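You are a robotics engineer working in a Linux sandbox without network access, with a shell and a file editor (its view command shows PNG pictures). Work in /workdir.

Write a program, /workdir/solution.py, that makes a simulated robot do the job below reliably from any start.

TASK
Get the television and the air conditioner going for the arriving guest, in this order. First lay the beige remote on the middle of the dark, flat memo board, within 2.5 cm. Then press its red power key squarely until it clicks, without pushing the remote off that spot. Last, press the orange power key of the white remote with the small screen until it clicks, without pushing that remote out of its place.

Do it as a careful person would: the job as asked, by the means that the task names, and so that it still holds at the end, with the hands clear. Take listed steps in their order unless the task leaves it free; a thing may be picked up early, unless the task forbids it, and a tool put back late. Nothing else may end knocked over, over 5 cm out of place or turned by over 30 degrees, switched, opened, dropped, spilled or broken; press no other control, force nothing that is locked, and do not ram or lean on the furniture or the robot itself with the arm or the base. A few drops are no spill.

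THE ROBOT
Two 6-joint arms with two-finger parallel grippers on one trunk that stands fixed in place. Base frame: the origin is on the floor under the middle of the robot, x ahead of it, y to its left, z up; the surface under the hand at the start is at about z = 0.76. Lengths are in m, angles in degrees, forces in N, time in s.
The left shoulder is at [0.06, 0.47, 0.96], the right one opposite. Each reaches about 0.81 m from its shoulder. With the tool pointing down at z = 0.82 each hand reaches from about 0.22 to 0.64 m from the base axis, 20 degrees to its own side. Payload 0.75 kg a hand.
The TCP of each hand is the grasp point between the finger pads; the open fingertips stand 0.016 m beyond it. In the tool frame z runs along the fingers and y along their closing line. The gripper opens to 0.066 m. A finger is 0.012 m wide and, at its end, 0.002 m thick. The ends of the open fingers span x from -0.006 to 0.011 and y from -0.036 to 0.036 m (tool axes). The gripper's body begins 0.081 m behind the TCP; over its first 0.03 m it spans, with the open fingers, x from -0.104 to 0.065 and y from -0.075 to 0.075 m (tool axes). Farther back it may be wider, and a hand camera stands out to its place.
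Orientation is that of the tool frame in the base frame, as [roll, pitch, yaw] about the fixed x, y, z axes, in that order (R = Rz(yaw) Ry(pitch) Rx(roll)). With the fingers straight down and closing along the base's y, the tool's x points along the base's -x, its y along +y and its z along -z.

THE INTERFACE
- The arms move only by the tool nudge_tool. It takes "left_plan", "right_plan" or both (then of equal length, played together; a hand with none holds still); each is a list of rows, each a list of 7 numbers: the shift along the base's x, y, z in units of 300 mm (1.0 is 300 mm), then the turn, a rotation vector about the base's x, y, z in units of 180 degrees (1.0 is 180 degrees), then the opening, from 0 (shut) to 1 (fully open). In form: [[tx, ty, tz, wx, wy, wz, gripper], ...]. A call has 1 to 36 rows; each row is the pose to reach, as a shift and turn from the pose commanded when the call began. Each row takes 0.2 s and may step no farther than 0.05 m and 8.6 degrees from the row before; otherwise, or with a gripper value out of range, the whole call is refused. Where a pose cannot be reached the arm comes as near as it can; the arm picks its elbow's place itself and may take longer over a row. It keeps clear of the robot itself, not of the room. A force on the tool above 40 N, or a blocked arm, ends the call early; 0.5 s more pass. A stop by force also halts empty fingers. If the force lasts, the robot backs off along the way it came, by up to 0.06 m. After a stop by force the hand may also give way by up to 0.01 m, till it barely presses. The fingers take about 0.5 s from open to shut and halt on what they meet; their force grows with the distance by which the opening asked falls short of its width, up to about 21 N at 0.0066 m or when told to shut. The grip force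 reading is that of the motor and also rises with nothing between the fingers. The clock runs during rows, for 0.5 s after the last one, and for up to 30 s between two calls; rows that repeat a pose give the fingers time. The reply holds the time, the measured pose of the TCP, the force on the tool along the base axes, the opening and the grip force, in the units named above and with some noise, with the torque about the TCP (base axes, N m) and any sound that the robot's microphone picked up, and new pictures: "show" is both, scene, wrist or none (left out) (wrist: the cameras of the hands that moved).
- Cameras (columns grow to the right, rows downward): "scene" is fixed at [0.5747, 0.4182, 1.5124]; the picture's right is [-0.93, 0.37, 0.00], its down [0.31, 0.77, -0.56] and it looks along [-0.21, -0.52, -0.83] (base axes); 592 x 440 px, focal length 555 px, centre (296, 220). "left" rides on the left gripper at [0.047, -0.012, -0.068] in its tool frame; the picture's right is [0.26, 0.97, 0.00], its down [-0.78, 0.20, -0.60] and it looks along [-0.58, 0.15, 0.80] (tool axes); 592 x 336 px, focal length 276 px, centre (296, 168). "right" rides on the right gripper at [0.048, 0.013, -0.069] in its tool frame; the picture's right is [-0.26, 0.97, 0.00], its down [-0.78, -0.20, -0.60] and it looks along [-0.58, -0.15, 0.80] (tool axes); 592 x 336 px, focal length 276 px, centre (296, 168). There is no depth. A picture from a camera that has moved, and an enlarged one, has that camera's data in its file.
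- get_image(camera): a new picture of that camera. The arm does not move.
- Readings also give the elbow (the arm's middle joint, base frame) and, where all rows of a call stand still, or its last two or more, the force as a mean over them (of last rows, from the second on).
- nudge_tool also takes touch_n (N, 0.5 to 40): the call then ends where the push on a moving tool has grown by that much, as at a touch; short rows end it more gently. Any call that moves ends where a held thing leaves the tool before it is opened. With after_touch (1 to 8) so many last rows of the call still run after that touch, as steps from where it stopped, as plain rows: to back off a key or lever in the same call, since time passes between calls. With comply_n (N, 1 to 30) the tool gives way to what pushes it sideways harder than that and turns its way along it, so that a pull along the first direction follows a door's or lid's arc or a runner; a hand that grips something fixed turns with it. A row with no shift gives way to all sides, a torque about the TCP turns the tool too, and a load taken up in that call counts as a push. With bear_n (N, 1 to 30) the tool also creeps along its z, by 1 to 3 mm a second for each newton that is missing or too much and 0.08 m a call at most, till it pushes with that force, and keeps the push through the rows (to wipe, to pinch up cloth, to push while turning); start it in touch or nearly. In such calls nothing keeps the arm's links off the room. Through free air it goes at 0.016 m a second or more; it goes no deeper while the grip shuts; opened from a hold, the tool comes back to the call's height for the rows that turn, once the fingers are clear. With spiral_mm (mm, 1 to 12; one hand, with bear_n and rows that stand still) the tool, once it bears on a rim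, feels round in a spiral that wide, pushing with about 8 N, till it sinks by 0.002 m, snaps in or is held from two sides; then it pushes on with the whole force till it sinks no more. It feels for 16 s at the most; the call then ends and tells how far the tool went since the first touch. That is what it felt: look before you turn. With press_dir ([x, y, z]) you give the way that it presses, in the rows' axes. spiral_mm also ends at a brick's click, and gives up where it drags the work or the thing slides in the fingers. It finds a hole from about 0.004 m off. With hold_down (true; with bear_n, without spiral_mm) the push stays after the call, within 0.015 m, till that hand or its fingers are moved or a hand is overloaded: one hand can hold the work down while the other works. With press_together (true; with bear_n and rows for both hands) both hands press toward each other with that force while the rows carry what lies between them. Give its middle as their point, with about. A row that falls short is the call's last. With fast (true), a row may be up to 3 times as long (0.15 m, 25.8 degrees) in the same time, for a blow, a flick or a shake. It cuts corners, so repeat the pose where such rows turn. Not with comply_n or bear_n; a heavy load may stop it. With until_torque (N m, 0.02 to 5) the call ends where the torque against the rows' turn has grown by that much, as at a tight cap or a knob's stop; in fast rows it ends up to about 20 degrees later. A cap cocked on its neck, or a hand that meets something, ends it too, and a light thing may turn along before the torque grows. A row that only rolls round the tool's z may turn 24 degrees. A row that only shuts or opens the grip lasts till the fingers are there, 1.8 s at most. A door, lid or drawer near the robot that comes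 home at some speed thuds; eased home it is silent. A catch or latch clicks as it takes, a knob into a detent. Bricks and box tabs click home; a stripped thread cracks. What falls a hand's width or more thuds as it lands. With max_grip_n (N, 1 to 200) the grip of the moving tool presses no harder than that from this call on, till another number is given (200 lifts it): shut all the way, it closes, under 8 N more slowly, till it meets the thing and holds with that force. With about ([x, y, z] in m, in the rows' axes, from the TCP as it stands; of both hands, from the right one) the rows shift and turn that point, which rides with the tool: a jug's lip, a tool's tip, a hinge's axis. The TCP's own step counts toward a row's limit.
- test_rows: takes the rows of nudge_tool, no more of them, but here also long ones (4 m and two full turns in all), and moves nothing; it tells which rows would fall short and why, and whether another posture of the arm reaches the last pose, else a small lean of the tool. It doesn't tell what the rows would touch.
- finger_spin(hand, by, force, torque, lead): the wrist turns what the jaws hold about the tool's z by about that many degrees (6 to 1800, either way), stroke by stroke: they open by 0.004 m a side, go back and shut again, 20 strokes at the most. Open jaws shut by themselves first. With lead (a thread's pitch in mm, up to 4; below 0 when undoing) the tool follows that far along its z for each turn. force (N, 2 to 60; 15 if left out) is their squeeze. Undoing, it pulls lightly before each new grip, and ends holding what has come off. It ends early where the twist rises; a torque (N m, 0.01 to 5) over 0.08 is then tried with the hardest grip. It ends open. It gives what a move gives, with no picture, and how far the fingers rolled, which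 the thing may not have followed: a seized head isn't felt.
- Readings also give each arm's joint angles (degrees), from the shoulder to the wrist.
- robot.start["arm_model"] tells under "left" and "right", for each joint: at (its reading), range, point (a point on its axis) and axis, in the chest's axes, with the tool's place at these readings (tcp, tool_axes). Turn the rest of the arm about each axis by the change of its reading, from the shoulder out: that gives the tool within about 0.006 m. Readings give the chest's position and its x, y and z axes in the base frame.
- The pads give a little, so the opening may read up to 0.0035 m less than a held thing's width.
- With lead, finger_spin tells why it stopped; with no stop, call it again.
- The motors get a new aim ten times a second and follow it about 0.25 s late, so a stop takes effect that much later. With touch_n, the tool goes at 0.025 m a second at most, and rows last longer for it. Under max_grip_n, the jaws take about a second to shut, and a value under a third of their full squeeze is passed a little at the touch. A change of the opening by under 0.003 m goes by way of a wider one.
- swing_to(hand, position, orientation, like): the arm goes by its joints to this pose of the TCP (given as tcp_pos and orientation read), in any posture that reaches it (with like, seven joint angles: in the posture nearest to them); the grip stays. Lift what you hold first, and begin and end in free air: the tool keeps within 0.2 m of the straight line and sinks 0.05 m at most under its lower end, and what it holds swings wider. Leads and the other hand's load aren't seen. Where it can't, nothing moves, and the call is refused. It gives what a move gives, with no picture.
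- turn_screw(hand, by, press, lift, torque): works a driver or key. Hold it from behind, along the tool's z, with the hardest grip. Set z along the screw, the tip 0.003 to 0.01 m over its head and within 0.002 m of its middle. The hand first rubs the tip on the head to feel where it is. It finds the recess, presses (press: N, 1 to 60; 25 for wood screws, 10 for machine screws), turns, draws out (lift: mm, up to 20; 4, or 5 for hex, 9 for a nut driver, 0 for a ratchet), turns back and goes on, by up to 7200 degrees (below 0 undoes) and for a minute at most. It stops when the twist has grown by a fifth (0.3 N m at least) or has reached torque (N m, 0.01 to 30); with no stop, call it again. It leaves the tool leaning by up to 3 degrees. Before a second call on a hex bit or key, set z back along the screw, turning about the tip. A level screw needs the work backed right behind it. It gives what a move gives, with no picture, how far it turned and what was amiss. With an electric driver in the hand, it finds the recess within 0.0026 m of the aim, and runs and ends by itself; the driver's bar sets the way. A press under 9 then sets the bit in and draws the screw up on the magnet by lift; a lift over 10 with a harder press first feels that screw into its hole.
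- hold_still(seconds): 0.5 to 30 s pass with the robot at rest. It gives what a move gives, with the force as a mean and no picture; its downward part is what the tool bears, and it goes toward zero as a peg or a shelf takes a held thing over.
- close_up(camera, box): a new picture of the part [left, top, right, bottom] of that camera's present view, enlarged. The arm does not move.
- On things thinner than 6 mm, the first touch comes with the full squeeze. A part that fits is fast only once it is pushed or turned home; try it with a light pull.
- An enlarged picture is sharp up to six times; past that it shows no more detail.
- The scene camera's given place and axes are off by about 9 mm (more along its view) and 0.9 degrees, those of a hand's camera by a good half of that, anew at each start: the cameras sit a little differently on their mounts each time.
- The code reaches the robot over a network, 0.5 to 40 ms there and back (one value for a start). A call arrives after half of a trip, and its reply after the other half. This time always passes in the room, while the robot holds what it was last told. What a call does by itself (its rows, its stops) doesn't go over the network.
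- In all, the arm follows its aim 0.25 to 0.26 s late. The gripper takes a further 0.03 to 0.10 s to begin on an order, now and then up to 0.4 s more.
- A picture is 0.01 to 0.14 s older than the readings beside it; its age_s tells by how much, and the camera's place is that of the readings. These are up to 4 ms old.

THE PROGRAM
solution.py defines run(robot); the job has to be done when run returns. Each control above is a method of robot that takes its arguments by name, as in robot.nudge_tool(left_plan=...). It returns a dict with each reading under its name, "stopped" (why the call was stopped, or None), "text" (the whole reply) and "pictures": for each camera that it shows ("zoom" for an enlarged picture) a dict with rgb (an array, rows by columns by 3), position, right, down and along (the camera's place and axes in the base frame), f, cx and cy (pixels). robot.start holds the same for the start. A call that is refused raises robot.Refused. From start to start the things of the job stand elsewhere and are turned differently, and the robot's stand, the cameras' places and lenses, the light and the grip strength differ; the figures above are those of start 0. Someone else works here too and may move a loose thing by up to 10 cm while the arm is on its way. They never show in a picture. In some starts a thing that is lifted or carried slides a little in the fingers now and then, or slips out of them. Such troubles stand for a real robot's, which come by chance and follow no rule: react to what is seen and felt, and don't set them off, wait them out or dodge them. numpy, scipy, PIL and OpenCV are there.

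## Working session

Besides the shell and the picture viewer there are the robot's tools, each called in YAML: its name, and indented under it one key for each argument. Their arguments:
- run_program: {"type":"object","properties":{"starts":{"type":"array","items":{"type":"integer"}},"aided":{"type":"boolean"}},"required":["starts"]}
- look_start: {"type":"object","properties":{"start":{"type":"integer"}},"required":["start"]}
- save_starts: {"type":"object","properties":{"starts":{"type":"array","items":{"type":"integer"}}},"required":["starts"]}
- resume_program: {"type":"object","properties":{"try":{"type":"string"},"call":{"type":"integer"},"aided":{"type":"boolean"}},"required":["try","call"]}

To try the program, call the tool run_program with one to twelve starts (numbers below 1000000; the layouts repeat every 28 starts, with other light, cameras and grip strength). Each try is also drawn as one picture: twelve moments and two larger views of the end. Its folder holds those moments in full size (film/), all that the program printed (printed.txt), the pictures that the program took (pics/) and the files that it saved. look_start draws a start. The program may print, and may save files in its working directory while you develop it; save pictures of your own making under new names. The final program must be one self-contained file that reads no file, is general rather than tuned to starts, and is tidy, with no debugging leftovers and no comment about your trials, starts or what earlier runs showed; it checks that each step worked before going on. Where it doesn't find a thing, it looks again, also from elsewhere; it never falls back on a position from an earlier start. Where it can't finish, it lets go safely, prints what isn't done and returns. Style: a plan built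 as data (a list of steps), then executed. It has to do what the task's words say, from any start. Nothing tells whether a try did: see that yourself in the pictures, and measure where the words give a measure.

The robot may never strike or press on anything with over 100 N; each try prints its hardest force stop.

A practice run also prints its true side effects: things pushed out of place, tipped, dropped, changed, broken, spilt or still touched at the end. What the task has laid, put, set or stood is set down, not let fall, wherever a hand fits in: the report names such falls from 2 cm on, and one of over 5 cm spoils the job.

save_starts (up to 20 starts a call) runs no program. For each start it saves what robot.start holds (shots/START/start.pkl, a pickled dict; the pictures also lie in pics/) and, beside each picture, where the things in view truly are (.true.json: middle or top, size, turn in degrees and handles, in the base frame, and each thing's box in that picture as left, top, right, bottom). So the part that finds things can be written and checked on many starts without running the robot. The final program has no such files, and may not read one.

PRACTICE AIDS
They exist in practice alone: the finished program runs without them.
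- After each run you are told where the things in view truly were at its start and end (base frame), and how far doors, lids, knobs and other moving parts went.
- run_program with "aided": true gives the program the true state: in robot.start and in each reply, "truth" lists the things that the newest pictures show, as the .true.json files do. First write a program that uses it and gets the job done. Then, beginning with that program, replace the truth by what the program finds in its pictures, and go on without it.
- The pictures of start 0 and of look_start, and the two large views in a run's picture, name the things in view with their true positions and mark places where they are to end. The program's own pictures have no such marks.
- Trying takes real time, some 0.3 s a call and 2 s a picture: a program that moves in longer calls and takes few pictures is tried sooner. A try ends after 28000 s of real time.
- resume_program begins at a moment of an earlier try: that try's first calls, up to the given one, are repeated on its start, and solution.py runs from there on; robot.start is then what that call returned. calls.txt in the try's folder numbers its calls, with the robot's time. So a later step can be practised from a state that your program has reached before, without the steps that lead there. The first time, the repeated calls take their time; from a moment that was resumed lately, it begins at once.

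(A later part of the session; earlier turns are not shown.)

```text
truly, at the end (base frame, m): TV remote middle [0.438, 0.006, 0.775], turned 144.0 degrees; memo board middle [0.432, 0.006, 0.764], turned -66.0 degrees; TV power key middle [0.484, 0.051, 0.784], slid to -0.0 (shut 0.0, open 0.002); air conditioner power key middle [0.615, 0.14, 0.778], slid to -0.0 (shut 0.0, open 0.002); air conditioner remote middle [0.634, 0.115, 0.769], turned -161.0 degrees; lid middle [0.345, 0.43, 0.931], turned 115.0 degrees; lid middle [0.35, 0.36, 0.931], turned 100.0 degrees; lid middle [0.345, 0.29, 0.931], turned 85.0 degrees; lid middle [0.355, 0.54, 0.867], turned 90.0 degrees; water bottle middle [0.345, 0.43, 0.847], turned 115.0 degrees; water bottle middle [0.35, 0.36, 0.847], turned 100.0 degrees; lid middle [0.35, 0.22, 0.931], turned 70.0 degrees; tea tin middle [0.355, 0.54, 0.816], turned 90.0 degrees; water bottle middle [0.345, 0.29, 0.847], turned 85.0 degrees; water bottle middle [0.35, 0.22, 0.847], turned 70.0 degrees; mug middle [0.42, 0.67, 0.807], turned 60.0 degrees
truly, parts that move: TV power key slides from 0 (shut) to 2 (open) mm: -0 at the start, -0 to 1.5 on the way, -0 at the end; air conditioner power key slides from 0 (shut) to 2 (open) mm: -0 at the start, -0 to 1.5 on the way, -0 at the end; channel down key slides from 0 (shut) to 2 (open) mm: -0 at the start, -0 to -0 on the way, -0 at the end; last channel key slides from 0 (shut) to 2 (open) mm: -0 at the start, -0 to -0 on the way, -0 at the end; volume down key slides from 0 (shut) to 2 (open) mm: -0 at the start, -0 to -0 on the way, -0 at the end; swing key slides from 0 (shut) to 2 (open) mm: -0 at the start, -0 to -0 on the way, -0 at the end; warmer key slides from 0 (shut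) to 2 (open) mm: -0 at the start, -0 to -0 on the way, -0 at the end; TV menu key slides from 0 (shut) to 2 (open) mm: -0 at the start, -0 to -0 on the way, -0 at the end
Next: align the hands with the scene camera
Next: lay the beige remote on the middle of the memo board
Next: press the red power key of the beige remote
Next: press the orange power key of the white remote
Done: the beige remote lies on the memo board and both power keys have clicked.

start 211: the program ran to its end; ended at 236 s after 108 calls; force stops 0; side effects: none; picture: runs/029_start211/film.png
truly, at the start (base frame, m): TV remote middle [0.402, -0.05, 0.768], turned 90.0 degrees; memo board middle [0.509, 0.089, 0.764], turned -49.0 degrees; TV power key middle [0.465, -0.061, 0.776], slid to -0.0 (shut 0.0, open 0.002); air conditioner power key middle [0.491, 0.249, 0.778], slid to -0.0 (shut 0.0, open 0.002); air conditioner remote middle [0.519, 0.263, 0.769], turned -80.0 degrees; night light middle [0.315, 0.16, 0.835], turned 90.0 degrees; lid middle [0.35, 0.32, 0.931], turned 70.0 degrees; water bottle middle [0.35, 0.32, 0.847], turned 70.0 degrees; lid middle [0.345, 0.39, 0.931], turned 85.0 degrees; display light key middle [0.47, 0.245, 0.778], slid to -0.0 (shut 0.0, open 0.002); sleep key middle [0.467, 0.264, 0.778], slid to -0.0 (shut 0.0, open 0.002); water bottle middle [0.345, 0.39, 0.847], turned 85.0 degrees; TV remote key 0 middle [0.366, -0.05, 0.776], slid to -0.0 (shut 0.0, open 0.002); TV remote key 9 middle [0.383, -0.062, 0.776], slid to -0.0 (shut 0.0, open 0.002); TV remote key 8 middle [0.383, -0.05, 0.776], slid to -0.0 (shut 0.0, open 0.002); mode key middle [0.488, 0.267, 0.778], slid to -0.0 (shut 0.0, open 0.002)
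truly, at the end (base frame, m): TV remote middle [0.515, 0.091, 0.775], turned 141.0 degrees; memo board middle [0.509, 0.089, 0.764], turned -49.0 degrees; TV power key middle [0.563, 0.134, 0.784], slid to -0.0 (shut 0.0, open 0.002); air conditioner power key middle [0.491, 0.248, 0.778], slid to -0.0 (shut 0.0, open 0.002); air conditioner remote middle [0.519, 0.263, 0.769], turned -80.0 degrees; lid middle [0.35, 0.46, 0.931], turned 100.0 degrees; lid middle [0.345, 0.53, 0.931], turned 115.0 degrees; lid middle [0.345, 0.39, 0.931], turned 85.0 degrees; lid middle [0.35, 0.32, 0.931], turned 70.0 degrees; water bottle middle [0.35, 0.46, 0.847], turned 100.0 degrees; water bottle middle [0.345, 0.53, 0.847], turned 115.0 degrees; water bottle middle [0.345, 0.39, 0.847], turned 85.0 degrees; lid middle [0.355, 0.64, 0.867], turned 90.0 degrees; water bottle middle [0.35, 0.32, 0.847], turned 70.0 degrees; tea tin middle [0.355, 0.64, 0.816], turned 90.0 degrees; night light middle [0.315, 0.16, 0.835], turned 90.0 degrees
truly, parts that move: TV power key slides from 0 (shut) to 2 (open) mm: -0 at the start, -0 to 1.5 on the way, -0 at the end; air conditioner power key slides from 0 (shut) to 2 (open) mm: -0 at the start, -0 to 1.5 on the way, -0 at the end; display light key slides from 0 (shut) to 2 (open) mm: -0 at the start, -0 to -0 on the way, -0 at the end; sleep key slides from 0 (shut) to 2 (open) mm: -0 at the start, -0 to -0 on the way, -0 at the end; TV remote key 0 slides from 0 (shut) to 2 (open) mm: -0 at the start, -0 to -0 on the way, -0 at the end; TV remote key 9 slides from 0 (shut) to 2 (open) mm: -0 at the start, -0 to -0 on the way, -0 at the end; TV remote key 8 slides from 0 (shut) to 2 (open) mm: -0 at the start, -0 to -0 on the way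, -0 at the end; mode key slides from 0 (shut) to 2 (open) mm: -0 at the start, -0 to -0 on the way, -0 at the end
Next: align the hands with the scene camera
Next: lay the beige remote on the middle of the memo board
Next: press the red power key of the beige remote
Next: press the orange power key of the white remote
Done: the beige remote lies on the memo board and both power keys have clicked.
```

```bash
cd /workdir && sed -n 330,800p solution.py
```

```text
def match_edges(views, pose, parts, reach):
    """Per view: outline points, their normals, the edges found for them and their parts' numbers."""
    matches = []
    for view in views:
        found = [(np.zeros((0, 3)), np.zeros((0, 2)), np.zeros((0, 2)), np.zeros(0, int))]
        for number, part in enumerate(parts):
            points, spots, normals = outline(view, pose, part)
            if len(points):
                offsets = edge_offsets(view, spots, normals, part.steps, reach(view))
                found.append((points, normals, spots + offsets[:, None] * normals, np.full(len(points), number)))
        matches.append([np.concatenate(column) for column in zip(*found)])
    return matches


def edge_errors(views, pose, matches):
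    return np.concatenate([((view.pixels(transform(pose, points)) - edges) * normals).sum(1)
                           for view, (points, normals, edges, _) in zip(views, matches)])


@dataclass
class Fit:
    pose: np.ndarray
    seen: np.ndarray
    matched: np.ndarray

    def share(self):
        """The share of the visible outline that lies on an edge of the picture."""
        return self.matched.sum() / max(self.seen.sum(), 1)

    def merit(self):
        """Like share, but lower where little is in view."""
        return self.matched.sum() / (self.seen.sum() + 10)


def fit_outlines(views, parts, guess, spread, doubt, expected=None):
    """The pose near guess at which the parts' outlines lie on the pictures' edges.

    doubt: how far off guess may be. What the edges leave open is taken from the expected pose (else from guess);
    spread tells how freely each of the six coordinates may leave that.
    """
    pose, spread = guess, np.asarray(spread)
    expected = guess if expected is None else expected
    distance = np.linalg.norm(point_of(guess, parts[0].points.mean(0)) - views[0].pose[:3, 3])
    for shrink in (1, 1, 0.7, 0.5, 0.35, 0.25, 0.15, 0.1, 0, 0):
        def reach(view):
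            return np.ceil(np.clip(shrink * doubt * view.f / distance, 2, 40))
        matches = match_edges(views, pose, parts, reach)
        slack = np.concatenate([np.full(len(match[0]), 0.3 * reach(view)) for view, match in zip(views, matches)])
        for _ in range(3):
            errors = edge_errors(views, pose, matches)
            slopes = np.array([edge_errors(views, adjusted(pose, step), matches) - errors
                               for step in np.eye(6) * 1e-5]).T / 1e-5
            good = np.isfinite(errors)
            weights = 0.3 / (slack[good] ** 2 + errors[good] ** 2)
            normal = slopes[good].T * weights @ slopes[good] + np.diag(spread ** -2.0)
            pull = slopes[good].T @ (weights * errors[good]) + difference(pose, expected) / spread ** 2
            pose = adjusted(pose, -np.linalg.solve(normal, pull))
    numbers = np.concatenate([match[3] for match in matches])
    limits = np.concatenate([np.full(len(match[0]), max(1.0, 0.0004 * view.f / distance))
                             for view, match in zip(views, matches)])
    close = np.abs(np.nan_to_num(edge_errors(views, pose, matches), nan=99)) < limits
    return Fit(pose, np.bincount(numbers, minlength=len(parts)), np.bincount(numbers[close], minlength=len(parts)))


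# ---------------------------------------------------------------- searching a picture for things

# How freely a fit may shift along x, y, z and turn about them.
FREE = (0.02, 0.02, 0.02, 0.06, 0.06, 0.1)
STEADY = (0.01, 0.01, 0.008, 0.015, 0.015, 0.1)
LEVEL = (0.02, 0.02, 0.002, 0.005, 0.005, 0.1)


def redness(rgb):
    return (rgb[..., 0] - rgb[..., 1]) / (rgb[..., 0] + rgb[..., 1] + 8)


def paleness(rgb):
    return np.log(rgb[..., 1] + 10) - 3 * np.clip(redness(rgb), 0.08, 0.4)


def slateness(rgb):
    return -3 * np.clip(redness(rgb), 0.02, 0.3) - np.clip((rgb[..., 1] - 120) / 80, 0, 0.5)


def hue(rgb):
    """0 for red, 1 for yellow; glare and shade leave it as it is."""
    return (rgb[..., 1] - rgb[..., 2]) / np.maximum(rgb[..., 0] - rgb[..., 2], 1)


def warmth(rgb):
    return (rgb[..., 0] - rgb[..., 2]) / (rgb[..., 0] + rgb[..., 2] + 8)


def tanness(rgb):
    strong = np.clip((warmth(rgb) - 0.15) / 0.08, 0, 1)
    return strong * np.clip(2 - np.abs(hue(rgb) - 0.52) / 0.09, 0, 1)


def is_mahogany(rgb):
    return (rgb[..., 0] - rgb[..., 2] > 0.12 * rgb[..., 0] + 5) & (hue(rgb) < 0.4)


def likely_places(view, colour, size, z, radius, count, yaws=np.arange(0, 180, 6) * DEG, least=0.25):
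    """Level poses at which a box of this size stands out in colour from all that is around it.

    They lie within radius of the desk's middle, and at least the given share of the box is in view.
    """
    length, width, height = size
    cell = max(width / 40, 0.002)
    rim = 0.007 + height / 4
    axis = np.arange(-radius - length / 2 - rim, radius + length / 2 + rim, cell)
    cells = np.stack(np.meshgrid(axis, axis, [0.0]), -1)[:, :, 0]
    feature = colour(view.rgb)
    found = []
    for yaw in yaws:
        points = transform(flat_pose(*DESK_MIDDLE[:2], z, yaw), cells)
        foot, top = (view.pixels(points + share * height * UP) for share in (0.2, 0.9))
        known = np.float32(view.sample(foot, view.clear) * view.sample(top, view.clear))
        value = np.minimum(view.sample(foot, feature), view.sample(top, feature)) * known

        def mean(long, wide):
            window = (int(long / cell) | 1, int(wide / cell) | 1)
            share = cv2.blur(known, window)
            return np.where(share > least, cv2.blur(value, window) / np.maximum(share, 1e-3), np.nan)

        ends, flanks = mean(0.008, 0.8 * width), mean(0.9 * length, 0.008)
        around = [np.roll(strip, sign * round((span / 2 + rim) / cell), across)
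                  for strip, span, across in ((ends, length, 1), (flanks, width, 0)) for sign in (1, -1)]
        known_sides = np.isfinite(around).sum(0)
        usual = np.nansum(around, 0) / np.maximum(known_sides, 1)
        score = mean(0.95 * length, 0.9 * width) - (np.fmax.reduce(around) + usual) / 2
        near = np.linalg.norm(points[..., :2] - DESK_MIDDLE[:2], axis=-1) < radius
        score = np.where(near & (known_sides >= 2) & np.isfinite(score), score, 0).astype(np.float32)
        peaks = (score == cv2.dilate(score, np.ones((9, 9)))) & (score > 0.1)
        found += [(s, *p[:2], yaw) for s, p in zip(score[peaks], points[peaks])]
    places = []
    for _, x, y, yaw in sorted(found, reverse=True):
        pose = flat_pose(x, y, z, yaw)
        if len(places) < count and all(gap_between(pose, other) > 0.8 * width for other in places):
            places.append(pose)
    return places


def rough_fit(view, thing, place):
    """The best fit of the thing around a likely place, either way round."""
    guesses = [place @ flat_pose(slide, 0, 0, (turn + flip) * DEG)
               for slide, turn, flip in product((0, -0.018, 0.018), (0, -10, 10), (0, 180))]
    level = max((fit_outlines([view], thing.parts, guess, LEVEL, 0.01) for guess in guesses), key=Fit.merit)
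    return max(level, fit_outlines([view], thing.parts, level.pose, FREE, 0.008), key=Fit.merit)


def best_fit(view, thing, guesses, doubt=0.008, least=20, expected=None):
    """The pose near one of the guesses at which the thing is surely seen, or None.

    Where little of it is in view, its height and tilt are taken largely on trust.
    """
    in_view = sum(len(outline(view, guesses[0], part)[0]) for part in thing.parts)
    spread = LEVEL if in_view <= 75 else FREE if expected is None else STEADY
    fits = [fit_outlines([view], thing.parts, guess, spread, doubt, expected) for guess in guesses]
    fits = [fit for fit in fits if fit.seen.sum() >= least and fit.share() > 0.6 and fit.pose[2, 2] > 0.9
            and key_looks_right(view, thing, fit.pose)]
    return max(fits, key=Fit.merit).pose if fits else None


def key_looks_right(view, thing, pose):
    """False if the power key's place is in view and doesn't show the key's colour."""
    if thing.key is None:
        return True
    spots = transform(pose, thing.key + 0.002 * np.array([(0, 0, 0), (1, 0, 0), (-1, 0, 0), (0, 1, 0), (0, -1, 0)]))
    colour = np.median(view.colours(spots), axis=0)
    return not view.shows(spots).all() or (warmth(colour) > 0.18 and abs(hue(colour) - thing.key_hue) < 0.2)


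def enlarge(robot, camera, view, points):
    """A close-up of the part of the view that holds these points."""
    pixels, size = view.pixels(points), np.array(view.clear.shape[::-1])
    half = size * np.clip((np.ptp(pixels, axis=0) / size).max() * 0.65, 0.09, 0.5)
    middle = np.clip((pixels.min(0) + pixels.max(0)) / 2, half, size - half)
    box = np.r_[middle - half, middle + half].round().astype(int).tolist()
    closer = View(robot.close_up(camera=camera, box=box)["pictures"]["zoom"], view.pose)
    for solid in view.hidden:
        closer.hide(solid, 6)
    return closer


@dataclass
class Sighting:
    view: View
    pose: np.ndarray


def find_thing(robot, camera, view, thing):
    """Search the whole desk for a thing and confirm it in a close-up; None if it isn't in view."""
    colour = slateness if thing is BOARD else paleness
    fits = []
    for place in likely_places(view, colour, thing.size, DESK_Z, 0.36, 14):
        if len(fits) < 4 or max(map(Fit.merit, fits)) < 0.75:
            fits.append(rough_fit(view, thing, place))
    for fit in sorted(fits, key=Fit.merit, reverse=True)[:3]:
        closer = enlarge(robot, camera, view, transform(fit.pose, thing.parts[0].points))
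        places = fit.pose, put_on_level(Sighting(view, fit.pose), thing, DESK_Z + BOARD.size[2] / 2)
        guesses = [place @ flat_pose(slide, 0, 0, flip)
                   for place, slide, flip in product(places, (0, -0.01, 0.01, -0.02, 0.02), (0, np.pi))]
        pose = best_fit(closer, thing, guesses, 0.005, thing.telling)
        if pose is not None:
            return Sighting(closer, pose)
    return None


def put_on_level(sighting, thing, z):
    """The level pose at height z that the camera sees in the same direction."""
    view, pose = sighting.view, sighting.pose
    top = view.on_level(view.pixels(point_of(pose, thing.size[2] * UP)), z + thing.size[2])
    return flat_pose(top[0], top[1], z, yaw_of(pose))


def screen_is_on(sighting):
    """True if the white remote's screen shows digits, False for dashes, None if it can't be read."""
    across, along = np.meshgrid(*[np.arange(-48, 49) * 0.00025] * 2)
    points = transform(sighting.pose, np.dstack([along, across, 0 * along]) + (*SCREEN, AC.size[2]))
    shade = -sighting.view.sample(sighting.view.pixels(points)).mean(-1)

    def strokes_in(image):
        return cv2.GaussianBlur(image, (0, 0), 2) - cv2.GaussianBlur(image, (0, 0), 7)

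    def likeness(strokes):
        drawn = np.zeros(shade.shape, np.float32)
        cv2.polylines(drawn, [np.int32(np.round(np.multiply(stroke, 4) + 48)) for stroke in strokes], False, 1, 7)
        return cv2.matchTemplate(strokes_in(shade)[14:-14, 4:-4], strokes_in(drawn)[19:-19, 9:-9],
                                 cv2.TM_CCOEFF_NORMED).max()

    on, off = likeness(DIGITS_WHEN_ON), likeness(DASHES_WHEN_OFF)
    return on > off if max(on, off) > 0.5 and abs(on - off) > 0.2 else None


def find_tray(view):
    """The tray's pose, from the outline of the tan patch that it makes; a corner of it is enough."""
    tan = cv2.morphologyEx(tanness(view.rgb), cv2.MORPH_OPEN, np.ones((5, 5)))
    painted = copy(view)
    painted.rgb = cv2.GaussianBlur(np.dstack([100 * tan] * 3), (0, 0), 0.7)
    places = [place for yaws in np.arange(0, 180, 7.5).reshape(4, -1) * DEG for least in (0.25, 0.06)
              for place in likely_places(view, tanness, TRAY.size, DESK_Z, 0.7, 2, yaws, least)]
    fit = max((fit_outlines([painted], TRAY.parts, place, LEVEL, 0.035) for place in places),
              key=Fit.merit, default=None)
    return levelled(fit.pose, DESK_Z) if fit and fit.share() > 0.5 else None


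def find_wall(view):
    """The pose of the face of the desk's back wall (x points out of it), from its rear top edge."""
    x, yaw = grid(np.arange(0.15, 0.5, 0.002), np.arange(-8, 8.1, 0.5) * DEG)
    along = np.arange(-0.6, 0.6, 0.01)
    wood = cv2.GaussianBlur(np.float32(is_mahogany(view.rgb)), (0, 0), 1.0)
    score = 0
    for side in (1, -1):
        edge = np.c_[np.full_like(along, side * 0.004 - WALL_THICKNESS), along, np.full_like(along, WALL_HEIGHT)]
        pixels = view.pixels(transform(flat_pose(x, 0, DESK_Z, yaw), edge))
        score = score + side * np.where(view.sample(pixels, view.clear), view.sample(pixels, wood), np.nan)
    score = np.nansum(score, 1)
    best = score.argmax()
    return flat_pose(x[best], 0, DESK_Z, yaw[best]) if score[best] > 12 else None


def find_bottles(view):
    """Bottles show as a round white lid over a column that hides the desk."""
    column = np.array(grid((-0.015, 0.015), (-0.015, 0.015), np.arange(0.01, 0.13, 0.01))).T
    places = []
    for lid in likely_places(view, paleness, (0.028, 0.028, 0.015), DESK_Z + 0.163, 0.45, 14, [0.0]):
        fit = fit_outlines([view], BOTTLE.parts[:1], levelled(lid, DESK_Z), [0.01, 0.01] + [0.001] * 4, 0.006)
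        is_white = view.colours(transform(fit.pose, [BOTTLE.size[2] * UP])).min() > 150
        if is_white and fit.share() > 0.6 and np.mean(redness(view.colours(transform(fit.pose, column))) < 0.2) > 0.8:
            places.append(levelled(fit.pose, DESK_Z))
    return places


def find_wall_fittings(view, wall):
    """The stretches (from, to) along the wall in which something pale covers it."""
    along, up = np.meshgrid(np.arange(-0.6, 0.6, 0.004), np.arange(0.06, 0.11, 0.005))
    pixels = view.pixels(transform(wall, np.dstack([0 * up, along, up])))
    colours = view.sample(pixels)
    covered = (~is_mahogany(colours) & (colours[..., 1] > 60) & (view.sample(pixels, view.clear) > 0)).mean(0) > 0.5
    ends = along[0, np.flatnonzero(np.diff(np.r_[0, covered[:-1], 0]))].reshape(-1, 2)
    return [(start, end) for start, end in ends if end - start > 0.02]


def find_clutter(view, wall):
    """A map of the desk before the wall: how far each cell is from anything but bare wood."""
    out, along = np.meshgrid(np.arange(0, 0.6, MAP_CELL), np.arange(-0.5, 0.5, MAP_CELL), indexing="ij")
    pixels = view.pixels(transform(wall, np.dstack([out, along, np.full_like(out, 0.008)])))
    covered = ~is_mahogany(view.sample(pixels)) & (view.sample(pixels, view.clear) > 0)
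    covered &= view.sample(pixels)[..., 1] > 25
    covered = cv2.morphologyEx(np.uint8(covered), cv2.MORPH_OPEN, np.ones((5, 5)))
    return MAP_CELL * (cv2.distanceTransform(1 - covered, cv2.DIST_L2, 5) - 1)


# ---------------------------------------------------------------- the arms

class Arm:
    """One arm with its camera. Its poses are those of the tool, in the room as the scene camera sees it.

    Joints: swing of the waist, tilt of the upper arm, bend of the elbow, roll of the forearm,
    pitch of the wrist, spin of the hand.
    """
    LOW = np.array([-170, -80, 24, -95, 10, -174]) * DEG
    HIGH = np.array([170, 90, 170, 95, 126, 174]) * DEG
    PLAY = np.array([0.13, 1.3, 0.35, 0.17, 0.12, 0.17]) * DEG  # friction holds a joint this far off its aim
    USUAL_SAG = np.array([0, -0.95, 0, 0, 0.25, 0]) * DEG  # a joint's aim minus its angle, apart from the play
    PARKED = np.array([0, -32, 109, 0, 103, 0]) * DEG
    STRETCHED = 40 * DEG  # with less bend in the elbow, friction alone may read as a force that stops the arm
    BRACE = 0.7  # share of its play by which the resting elbow leans the way that the shoulder works
    TILT = np.eye(6)[1]

    def __init__(self, robot, side):
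        self.robot, self.side = robot, side
        model = robot.start["arm_model"][side]
        corners = np.array([model["point"][1], model["point"][3], model["point"][5], model["tcp"]])
        self.shoulder = corners[0] + robot.start["chest position"]
        self.links = np.linalg.norm(np.diff(corners, axis=0), axis=1)
        self.shift, self.bias = np.zeros(3), np.eye(3)  # from the tool as read to the tool as seen
        self.clicks = 0
        self.take_in(robot.start)
        self.opening = OPEN
        self.aim, self.sag, self.way = self.joints + self.USUAL_SAG, self.USUAL_SAG, np.zeros(6)
        self.given_mount = np.linalg.inv(self.reading) @ camera_pose(robot.start["pictures"][side])
        self.mount = self.given_mount

    # Readings and kinematics

    def take_in(self, reply):
        turn = Rotation.from_euler("xyz", reply[self.side + "_orientation"], degrees=True).as_rotvec()
        self.reading = make_pose(reply[self.side + "_tcp_pos"], turn)
        self.width = reply[self.side + "_gripper_width"]
        self.listen(reply)

    def listen(self, reply):
        self.clicks += str(reply.get("heard")).count("click")

    @property
    def pose(self):
        return shifted(turned(self.reading, self.bias), self.shift)

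    @property
    def joints(self):
        return self.joints_for(self.pose)

    def joints_for(self, poses):
        upper, fore, hand = self.links
        poses = turned(poses, self.bias.T)
        x, y, z = np.moveaxis(point_of(poses, (0, 0, -hand)) - self.shift - self.shoulder, -1, 0)
        bend = np.arccos(np.clip((x * x + y * y + z * z - upper ** 2 - fore ** 2) / (2 * upper * fore), -1, 1))
        tilt = np.arctan2(np.hypot(x, y), z) - np.arctan2(fore * np.sin(bend), upper + fore * np.cos(bend))
        swing = np.arctan2(y, x)
        wrist = turn_about("y", -tilt - bend) @ turn_about("z", -swing) @ poses
        return np.stack([swing, tilt, bend, np.arctan2(wrist[..., 1, 2], wrist[..., 0, 2]),
                         np.arccos(np.clip(wrist[..., 2, 2], -1, 1)),
                         np.arctan2(wrist[..., 2, 1], -wrist[..., 2, 0])], -1)

    def frames_at(self, joints):
        """The frame at the far end of each joint's link."""
        frames = [make_pose(self.shoulder + self.shift)]
        for axis, angle, link in zip("zyyzyz", np.moveaxis(joints, -1, 0), (0, *self.links[:2], 0, 0, self.links[2])):
            frames.append(frames[-1] @ turn_about(axis, angle) @ make_pose(link * UP))
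        return frames[1:]

    def pose_at(self, joints):
        return turned(self.frames_at(joints)[-1], self.bias)

    def leeway(self, poses):
        """How far the joints stay from the nearest end of their usable ranges."""
        joints = self.joints_for(poses)
        return np.minimum(joints - self.LOW, self.HIGH - joints).min(-1)

    def reach(self, poses):
        return np.linalg.norm(poses[..., :2, 3] - (self.shoulder + self.shift)[:2], axis=-1)

    def holds(self, width):
        return self.opening == 0 and abs(self.width - width) < 0.007

    # The camera

    def photograph(self):
        reply = self.robot.get_image(camera=self.side)
        self.listen(reply)
        return reply["pictures"][self.side]

    def view(self):
        view = View(self.photograph(), self.pose @ self.mount)
        for side in (1, -1):
            view.hide(transform(self.pose, finger(self.width, side, WHOLE_FINGER)), 4)
        return view

    def calibrate(self):
        """Find where the camera sits from where it shows the open fingertips."""
        pictures = self.robot.start["pictures"][self.side], self.photograph()
        views = [View(picture, self.given_mount) for picture in pictures]
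        aside, ahead = np.linspace(-0.012, 0.012, 5), np.linspace(-0.02, 0.02, 5)
        guesses = make_pose(np.transpose(grid(aside, aside, ahead)) @ self.given_mount[:3, :3].T)
        fits = [fit_outlines(views, fingertips(self.width), guess, [0.008] * 3 + [0.01] * 3, 0.005)
                for guess in guesses]
        fit = max(fits, key=lambda fit: fit.matched.sum())
        if np.any(fit.matched <= 0.7 * fit.seen):
            raise Setback(f"the {self.side} camera doesn't show both fingers clearly")
        self.mount = np.linalg.inv(fit.pose) @ self.given_mount

    def anchor(self, seen, known):
        """Correct the readings so that a thing seen at one pose stands at its known pose."""
        tool = known @ np.linalg.inv(seen) @ self.pose
        self.bias = tool[:3, :3] @ self.reading[:3, :3].T
        self.shift = tool[:3, 3] - self.reading[:3, 3]

    # Moving

    def send(self, aims, pace=0.02, retries=2):
        """Lead the motors' aim through these joint angles, pace metres to a row at most."""
        rows = [self.aim]
        for aim in np.maximum(aims, self.LOW - 12 * DEG):
            step = difference(self.pose_at(aim), self.pose_at(rows[-1]))
            count = max(np.linalg.norm(step[:3]) / pace, np.linalg.norm(step[3:]) / min(6 * pace, 7 * DEG),
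                        np.abs(aim - rows[-1]).max() / (7 * DEG))
            rows += list(np.linspace(rows[-1], aim, int(count) + 2)[1:])
        rows = rows[1:] + [rows[-1]] * 2
        for first in range(0, len(rows), 24):
            batch = rows[first:first + 24]
            start, *poses = self.frames_at(np.array([self.aim, *batch]))[-1]
            plan = [[*(difference(pose, start) / np.repeat([0.3, np.pi], 3)).tolist(), self.opening / OPEN]
                    for pose in poses]
            reply = self.robot.nudge_tool(**{self.side + "_plan": plan}, show="none")
            self.take_in(reply)
            self.aim = batch[-1]
            if reply["stopped"]:
                self.aim = self.joints
                if retries and self.joints[2] < self.STRETCHED and "force" in reply["stopped"]:
                    reached = np.linalg.norm(rows - self.joints - self.sag, axis=1).argmin()
                    return self.send(rows[reached:], pace, retries - 1)
                self.way = np.zeros(6)
                raise Setback(f"the {self.side} arm was stopped: {reply['stopped']}")

    def follow(self, path, pace=0.02):
        """Move through these joint angles, leading each joint by its play and its sag."""
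        aims, last = [], self.joints
        for joints in path:
            way = np.where(np.abs(joints - last) > 0.03 * DEG, np.sign(joints - last), self.way)
            if np.any(way[1:3] != self.way[1:3]):
                aims.append(last + self.sag + way * self.PLAY)
            aims.append(joints + self.sag + way * self.PLAY)
            self.way, last = way, joints
        self.send(aims, pace)
        self.learn_sag()

    def learn_sag(self):
        """Note how far the joints rest off their aims. What exceeds a likely sag is taken as a miscount of the aim."""
        rest = self.joints + self.way * self.PLAY
        self.sag = self.USUAL_SAG + np.clip(self.aim - rest - self.USUAL_SAG, -3 * DEG, 3 * DEG)
        self.aim = rest + self.sag

    def glide(self, goal, pace=0.02):
        """Move the tool to goal along a straight line."""
        self.follow(self.joints_for(line(self.pose, goal)), pace)

    def travel(self, joints):
        """Rise above everything on the desk, cross over and come down at these joint angles."""
        path = np.linspace(self.joints, joints, 9)
        for _ in range(3):
            poses = self.pose_at(path)
            path = path - np.outer(np.maximum(TRAVEL_Z - poses[:, 2, 3], 0) / self.reach(poses), self.TILT)
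        self.follow(path, 0.04)
        if path[-1, 1] < joints[1]:
            self.follow([joints], 0.025)

    def park(self):
        if np.abs(self.joints - self.PARKED).max() > 6 * DEG:
            self.travel(self.PARKED)
```

```bash
cd /workdir && sed -n 800,1160p solution.py
```

```text
            self.travel(self.PARKED)

    def slopes(self, point):
        """How a point of the tool moves with each joint."""
        return (point_of(self.pose_at(self.joints + 1e-4 * np.eye(6)), point) - point_of(self.pose, point)) / 1e-4

    def steer(self, point, shift):
        """Shift a point of the tool a little, without the elbow and without turning the shoulder back.

        The play of these two would spoil the step.
        """
        slopes = self.slopes(point) * np.array([1, 1, 0, 1, 1, 0])[:, None]
        step = slopes @ np.linalg.solve(slopes.T @ slopes + 0.001 * np.eye(3), shift)
        step[1] = max(step[1], 0)
        self.follow([self.joints + step], 0.008)

    def landing_error(self, point, goal):
        """By how much a point of the tool would miss goal if the shoulder alone brought it down."""
        down = self.slopes(point)[1]
        offset = goal - point_of(self.pose, point)
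        return offset - down * offset[2] / down[2]

    def line_up(self, point, goal, height):
        """Come down to about this height, to a spot from which the shoulder alone takes a point to goal."""
        self.way[2] = self.BRACE
        for _ in range(6):
            error, down = self.landing_error(point, goal), self.slopes(point)[1]
            spare = point_of(self.pose, point)[2] - goal[2] - height
            if spare < (0.002 if np.linalg.norm(error) < 0.0012 else -0.003):
                break
            self.steer(point, 0.9 * error - down / down[2] * np.clip(0.6 * spare, 0, 0.007))

    def bear_down(self, depth, retries=2):
        """Lower the aim by the shoulder alone; the soft joints turn what the tool can't follow into a light push."""
        before = self.pose[2, 3]
        self.send([self.aim + self.TILT * depth / self.reach(self.pose)], 0.0125, retries)
        return before - self.pose[2, 3]

    def sink(self, depth):
        """Go down by the shoulder alone, until that is done or something bears the tool."""
        floor, lag = self.pose[2, 3] - depth, 0
        while self.pose[2, 3] > floor + 0.0015 and lag < 0.008:
            step = np.clip(0.6 * (self.pose[2, 3] - floor), 0.002, 0.004)
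            lag += step - self.bear_down(step)

    def rise(self, height):
        """Go up by the shoulder alone, so that nothing drags or dips on the way."""
        self.way[1:3] = -1, -self.BRACE
        aim = self.joints + self.sag + self.way * self.PLAY - self.TILT * height / self.reach(self.pose)
        self.send([np.r_[self.aim[0], aim[1:3], self.aim[3:]]])
        self.learn_sag()

    def relax(self):
        self.way = np.zeros(6)
        self.send([self.joints + self.sag])

    def set_jaws(self, opening):
        if opening != self.opening:
            self.opening = opening
            self.send([self.aim] * 4)


# ---------------------------------------------------------------- the room and the hand's bulk

@dataclass
class Block:
    """An upright obstacle with rounded corners; bottom and top are heights above the desk."""
    name: str
    pose: np.ndarray
    length: float
    width: float
    top: float
    bottom: float = -1.0
    radius: float = 0.0

    def distance(self, points):
        local = (points[..., :2] - self.pose[:2, 3]) @ self.pose[:2, :2]
        beyond = np.abs(local) - (self.length / 2 - self.radius, self.width / 2 - self.radius)
        x, y, z = beyond[..., 0], beyond[..., 1], points[..., 2] - DESK_Z
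        return corner_distance(corner_distance(x, y) - self.radius, np.maximum(z - self.top, self.bottom - z))


@dataclass
class Clutter(Block):
    """Low things of any shape, given as a map of level distances from them."""
    gaps: np.ndarray = None

    def distance(self, points):
        local = (points[..., :2] - self.pose[:2, 3]) @ self.pose[:2, :2] + (self.length / 2, self.width / 2)
        cells = np.clip(np.round(local / MAP_CELL).astype(int), 0, np.subtract(self.gaps.shape, 1))
        return corner_distance(self.gaps[cells[..., 0], cells[..., 1]], points[..., 2] - DESK_Z - self.top)


def corner_distance(a, b):
    return np.hypot(np.maximum(a, 0), np.maximum(b, 0)) + np.minimum(np.maximum(a, b), 0)


@dataclass
class Room:
    """What the last survey showed. Blocks are somewhat larger than the things that they stand for."""
    places: dict = field(default_factory=dict)
    blocks: list = field(default_factory=list)
    failures: list = field(default_factory=list)  # tool poses that have led to a setback

    def add_thing(self, thing, pose):
        self.places[thing] = pose
        length, width, height = thing.size
        self.blocks.append(Block(thing.name, pose, length + 0.004, width + 0.004, pose[2, 3] - DESK_Z + height))

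    def add_tray(self, pose):
        self.blocks.append(Block("tray", pose, 0.42, 0.28, 0.01))
        for sign in (1, -1):
            self.blocks.append(Block("tray", pose @ make_pose((0, sign * 0.135, 0)), 0.423, 0.02, 0.05))
            self.blocks += [Block("tray", pose @ make_pose((sign * 0.2015, 0, 0)), 0.02, width, top)
                            for width, top in ((0.29, 0.05), (0.235, 0.056), (0.185, 0.062))]

    def add_wall(self, pose, fittings):
        self.blocks.append(Block("wall", pose @ make_pose((-0.04, 0, 0)), 0.1, 2.0, WALL_HEIGHT + 0.008))
        for start, end in fittings:
            middle = pose @ make_pose((0, (start + end) / 2, 0))
            self.blocks += [Block("wall", middle, 0.04, end - start + 0.01, WALL_HEIGHT + 0.008, 0.03),
                            Block("wall", middle, 0.09, max(end - start - 0.025, 0.03), 0.112, 0.042)]

    def add_bottle(self, pose):
        self.blocks += [Block("bottle", pose, 2 * radius, 2 * radius, top, radius=radius)
                        for radius, top in ((0.038, 0.15), (0.026, 0.188))]

    def add_clutter(self, wall, gaps):
        length, width = np.multiply(gaps.shape, MAP_CELL)
        self.blocks.append(Clutter("clutter", wall @ make_pose((length / 2, 0, 0)), length, width, 0.035, gaps=gaps))

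    def without(self, name):
        return Room(self.places, [block for block in self.blocks if block.name != name], self.failures)

    def clearance(self, poses, points, ignore=()):
        """For each pose, how far the points that ride with it stay from all obstacles, up to AMPLE."""
        points = transform(poses, points)
        x, y, z = np.moveaxis(points, -1, 0).astype(np.float32, order="C")
        distance = np.full(x.shape, AMPLE)
        for block in self.blocks:
            if block.name not in ignore:
                reach = np.abs(block.pose[:2, :2]) @ (block.length / 2, block.width / 2) + AMPLE
                near = ((z < DESK_Z + block.top + AMPLE) & (np.abs(x - block.pose[0, 3]) < reach[0])
                        & (np.abs(y - block.pose[1, 3]) < reach[1]))
                distance[near] = np.minimum(distance[near], block.distance(points[near]))
        return distance.min(-1)


def hand_bulk(opening):
    """Points on the outside of the gripper, in the tool's frame."""
    rise = np.arange(0, 0.087, 0.007)
    rear = np.interp(rise, (0, 0.04, 0.06), (-0.003, -0.018, -0.026))
    front = np.interp(rise, (0, 0.025, 0.06), (0.008, 0.013, 0.029))
    outer = opening / 2 + np.minimum(0.002 + 0.43 * rise, 0.026)
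    points = [(x, y, h) for xs in (rear, front) for x, y, h in zip(xs, outer, rise)]
    points += [(x, opening / 2, h) for xs in (rear, front) for x, h in zip(xs[:9:2], rise[:9:2])]  # pads
    points += [(x, y, 0.087) for x in (-0.023, 0.023) for y in (0.05, 0.076)]  # rail
    points += [(x, 0.076, 0.12) for x in (-0.023, 0.023)]
    points += [(x, 0.02, h) for x, h in ((0.045, 0.082), (0.065, 0.082), (0.065, 0.11))]  # camera
    points += [(x, 0.029, h) for x, h in ((-0.065, 0.1), (-0.104, 0.1), (-0.104, 0.135))]  # housing
    points += [(x, 0.045, h) for x in (-0.04, 0.04) for h in (0.15, 0.19, 0.24)]  # wrist
    return np.array([(x, side * y, 0.016 - h) for x, y, h in points for side in (1, -1)])


def forearm_bulk():
    """Points on the underside of the forearm, in its frame at the wrist."""
    return np.array([(0.03, y, z) for y in (-0.03, 0, 0.03) for z in np.linspace(-0.3, 0, 11)])


def footprint(thing):
    length, width, _ = thing.size
    return np.array([(x, y, 0) for x in np.linspace(-length / 2, length / 2, 9) for y in (-width / 2, width / 2)])


# ---------------------------------------------------------------- choosing grasps, places and ways

def above(poses, height):
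    """Poses on the way to these: straight up at first, then back along the fingers."""
    back = -poses[..., :3, 2] / np.maximum(-poses[..., 2:3, 2], 0.7) * [1, 1, 0]
    return shifted(poses, height * UP + max(height - 0.03, 0) * back)


def tightness(clearance):
    return np.where(clearance > 0, 900 * np.maximum(0.012 - clearance, 0), np.inf)


def cost_of_reaching(arm, room, poses, opening, ignore):
    """Infinite where the arm can't come down to a pose; higher where it passes close to something."""
    cost = np.full(poses.shape[:-2], np.inf)
    usable = arm.leeway(poses) > 11 * DEG
    poses = poses[usable]
    if len(poses):
        joints = arm.joints_for(poses)
        clearance = room.clearance(arm.frames_at(joints)[2], forearm_bulk())
        for height in (0, 0.03, STANDOFF):
            raised = above(poses, height)
            near = room.clearance(raised, hand_bulk(opening), ignore)
            clearance = np.minimum(clearance, np.where(arm.leeway(raised) > 5 * DEG, near, -1))
        cost[usable] = tightness(clearance) + 0.25 * np.maximum(45 - joints[:, 2] / DEG, 0)
        for failure in room.failures:
            is_alike = np.linalg.norm(poses[:, :3, :3] - failure[:3, :3], axis=(1, 2)) < 0.4
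            cost[usable] += 5 * (is_alike & (gap_between(poses, failure) < 0.02))
    return cost


def pressing_corner(pose):
    """The lowest spot of the shut fingertips, in the tool's frame."""
    return np.array([0.0065 if pose[2, 0] < 0 else -0.0014, np.clip(-0.008 * pose[2, 1], -0.0015, 0.0015), 0.016])


def pointing_options():
    """Tool poses with the lowest spot of the shut fingertips at the origin, and their lean and roll in degrees."""
    lean, roll, yaw = grid((-17, -10, 10, 14, 18, 23, 29, 36, 42), (-21, -15, 0, 15, 21), range(0, 360, 15))
    turns = turn_about("z", yaw * DEG) @ turn_about("x", roll * DEG) @ turn_about("y", np.pi - lean * DEG)
    return shifted(turns, [-point_of(turn, pressing_corner(turn)) for turn in turns]), lean, roll


def choose_presses(arms, room, thing, places):
    """For each place of the thing: the cost, arm and tool pose of the most upright press on its key.

    Some roll is wanted, so that only one of the two fingers touches: a key rattles under both.
    """
    options, lean, roll = pointing_options()
    poses = shifted(options, point_of(places, thing.key)[:, None])
    slant = np.hypot(lean, roll)
    awkward = 0.3 * slant + 2 * np.maximum(slant - 19, 0) + 6 * (lean < 0) + 22 * (roll == 0)
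    costs = np.array([cost_of_reaching(arm, room, poses, 0, (thing.name, BOARD.name, "clutter")) + awkward
                      + 1.5 * np.abs(arm.joints_for(poses)[..., 5]) for arm in arms])
    choices = []
    for number in range(len(places)):
        side, turn = np.unravel_index(costs[:, number].argmin(), costs[:, number].shape)
        choices.append((costs[side, number, turn], arms[side], poses[number, turn]))
    return choices


def grasp_options():
    """Tool poses in the beige remote's frame that straddle it, and how awkward each one is."""
    along, lean, roll, flip = grid(np.linspace(-0.04, 0.04, 9), range(-20, 36, 5), (-12, -6, 0, 6, 12), (0, 180))
    turns = turn_about("z", flip * DEG) @ turn_about("x", roll * DEG) @ turn_about("y", np.pi - lean * DEG)
    tips = transform(turns, [(x, y, 0.016) for x in (-0.0024, 0.0075) for y in (-STRADDLE / 2, STRADDLE / 2)])
    floor = 0.004 - 0.00017 * np.abs(roll)
    shift = np.c_[along - tips[..., 0].mean(1), -tips[..., 1].mean(1), floor - tips[..., 2].min(1)]
    return shifted(turns, shift), 4000 * along ** 2 + 0.005 * lean ** 2 + 0.7 * np.abs(roll) + 3 * (lean < 0)


def touched_at(place):
    """The names of the things that are no obstacles to the fingers when the beige remote lies here."""
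    return (TV.name, BOARD.name) if place[2, 3] > DESK_Z else (TV.name,)


def grasp_costs(arm, room, places, grasps):
    return cost_of_reaching(arm, room, places[:, None] @ grasps, STRADDLE, touched_at(places[0]))


def widest_opening(room, place, tool):
    """How far the fingers may open around the beige remote at this place."""
    poses = np.array([tool, above(tool, 0.03)])
    return max([STRADDLE] + [opening for opening in (0.05, 0.055, 0.06)
                             if room.clearance(poses, hand_bulk(opening), touched_at(place)).min() > 0.008])


def resting_places(room):
    """Free spots on the desk where the beige remote can be put down to take it anew."""
    x, y, yaw = grid(np.arange(0.36, 0.62, 0.02), np.arange(-0.3, 0.3, 0.02), range(0, 360, 20))
    places = flat_pose(x, y, DESK_Z, yaw * DEG)
    clearance = room.clearance(places, footprint(TV), [TV.name])
    return places[clearance > 0.008], 0.5 * tightness(clearance[clearance > 0.008] - 0.006)


def final_places(arms, room):
    """Poses of the beige remote on the middle of the board, and how hard its key is to press in each."""
    board = room.places[BOARD]
    turned = flat_pose(0, 0, BOARD.size[2], np.arange(0, 360, 10) * DEG)
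    overhang = np.abs(point_of(turned, TV.key)[:, 1]) - BOARD.size[1] / 2
    places = board @ turned
    cost = np.array([cost for cost, _, _ in choose_presses(arms, room, TV, places)])
    cost += tightness(room.clearance(places, footprint(TV), (TV.name, BOARD.name)))
    return places, cost + 60 * (overhang + 0.045) + 1200 * np.maximum(overhang + 0.005, 0)


def carrying_way(arm, room, grasp, start, goal):
    """The cost and joint angles of the best low way for the held beige remote."""
    share = np.linspace(0, 1, 25)
    bow = np.sin(np.pi * share)[:, None]
    short_turn = wrapped(yaw_of(goal) - yaw_of(start))
    ways, costs = [], []
    for turn, (begin, end), lift, aside in product(
            (short_turn, short_turn - 2 * np.pi * np.sign(short_turn)), ((0, 1), (0, 0.6), (0.4, 1)),
            (0, 0.022, 0.05), product((-0.04, 0, 0.04), repeat=2)):
        position = np.linspace(start[:3, 3], goal[:3, 3], len(share)) + bow * [*aside, 0]
        yaw = yaw_of(start) + turn * np.clip((share - begin) / (end - begin), 0, 1)
        ways.append(flat_pose(position[:, 0], position[:, 1], DESK_Z + CARRY_HEIGHT + lift, yaw))
        costs.append(50 * np.hypot(*aside) + 9000 * lift ** 2 + 200 * lift + (end - begin < 1) + 2 * abs(turn))
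    ways, costs = np.array(ways), np.array(costs)
    joints = arm.joints_for(ways @ grasp)
    usable = (arm.leeway(ways @ grasp).min(1) > 6 * DEG) & (np.abs(np.diff(joints, axis=1)).max((1, 2)) < 1)
    if not usable.any():
        return np.inf, None
    ways, ignore = ways[usable], (TV.name, BOARD.name)
    clearance = np.minimum(room.clearance(ways @ grasp, hand_bulk(TV.size[1]), ignore),
                           room.clearance(ways, footprint(TV), ignore) - 0.005 * bow[:, 0])
    passes_over = room.clearance(ways, footprint(TV) - CARRY_HEIGHT * UP, ignore) < 0
    costs = costs[usable] + (2 * tightness(clearance) + 40 * passes_over).mean(1)
    return costs.min(), ways[costs.argmin()]


@dataclass
class Carry:
    cost: float
    arm: Arm
    grasp: np.ndarray
    goal: np.ndarray
    is_last: bool
    way: np.ndarray = None


def choose_carry(arms, room):
    """The next move of the beige remote: onto the board, or first to a spot from which that goes better."""
    start = room.places[TV]
    grasps, awkward = grasp_options()
    finals, final_cost = final_places(arms, room)
    rests, rest_cost = resting_places(room)
    onward = np.full(len(rests), np.inf)
    carries, picks = [], {}
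    for arm in arms:
        picks[arm] = awkward + grasp_costs(arm, room, start[None], grasps)[0]
        laying = final_cost[:, None] + grasp_costs(arm, room, finals, grasps)
        carries += [Carry(cost, arm, grasps[number], finals[place], True)
                    for cost, place, number in cheapest(laying + picks[arm], 25)]
        numbers = np.argsort(laying.min(0) + awkward)[:40]
        if len(rests):
            costs = grasp_costs(arm, room, rests, grasps[numbers]) + (laying.min(0) + awkward)[numbers]
            onward = np.minimum(onward, costs.min(1))
    useful = np.isfinite(onward)
    for arm in arms if useful.any() else ():
        numbers = np.argsort(picks[arm])[:60]
        costs = grasp_costs(arm, room, rests[useful], grasps[numbers]) + picks[arm][numbers]
        costs += (REGRASP_COST + onward + rest_cost + 20 * gap_between(rests, start))[useful, None]
        carries += [Carry(cost, arm, grasps[numbers[number]], rests[useful][place], False)
                    for cost, place, number in cheapest(costs, 25)]
    best = Carry(np.inf, None, None, None, False)
    for carry in sorted(carries, key=lambda carry: carry.cost):
        if carry.cost < best.cost - 3:
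            cost, carry.way = carrying_way(carry.arm, room, carry.grasp, start, carry.goal)
            carry.cost += cost
            best = min(best, carry, key=lambda carry: carry.cost)
    return best if best.arm else None


def cheapest(costs, count):
    """The rows with the lowest finite costs, each as (cost, row, its best column)."""
    lowest = costs.min(1)
    return [(lowest[row], row, costs[row].argmin()) for row in np.argsort(lowest)[:count] if np.isfinite(lowest[row])]


def choose_push(arms, room):
    """The cost, arm, tool pose and stroke of a push that makes room beside the beige remote.

    The back of one open finger pushes, while the other one stands beyond what the remote lies against.
    """
    start = room.places[TV]
```

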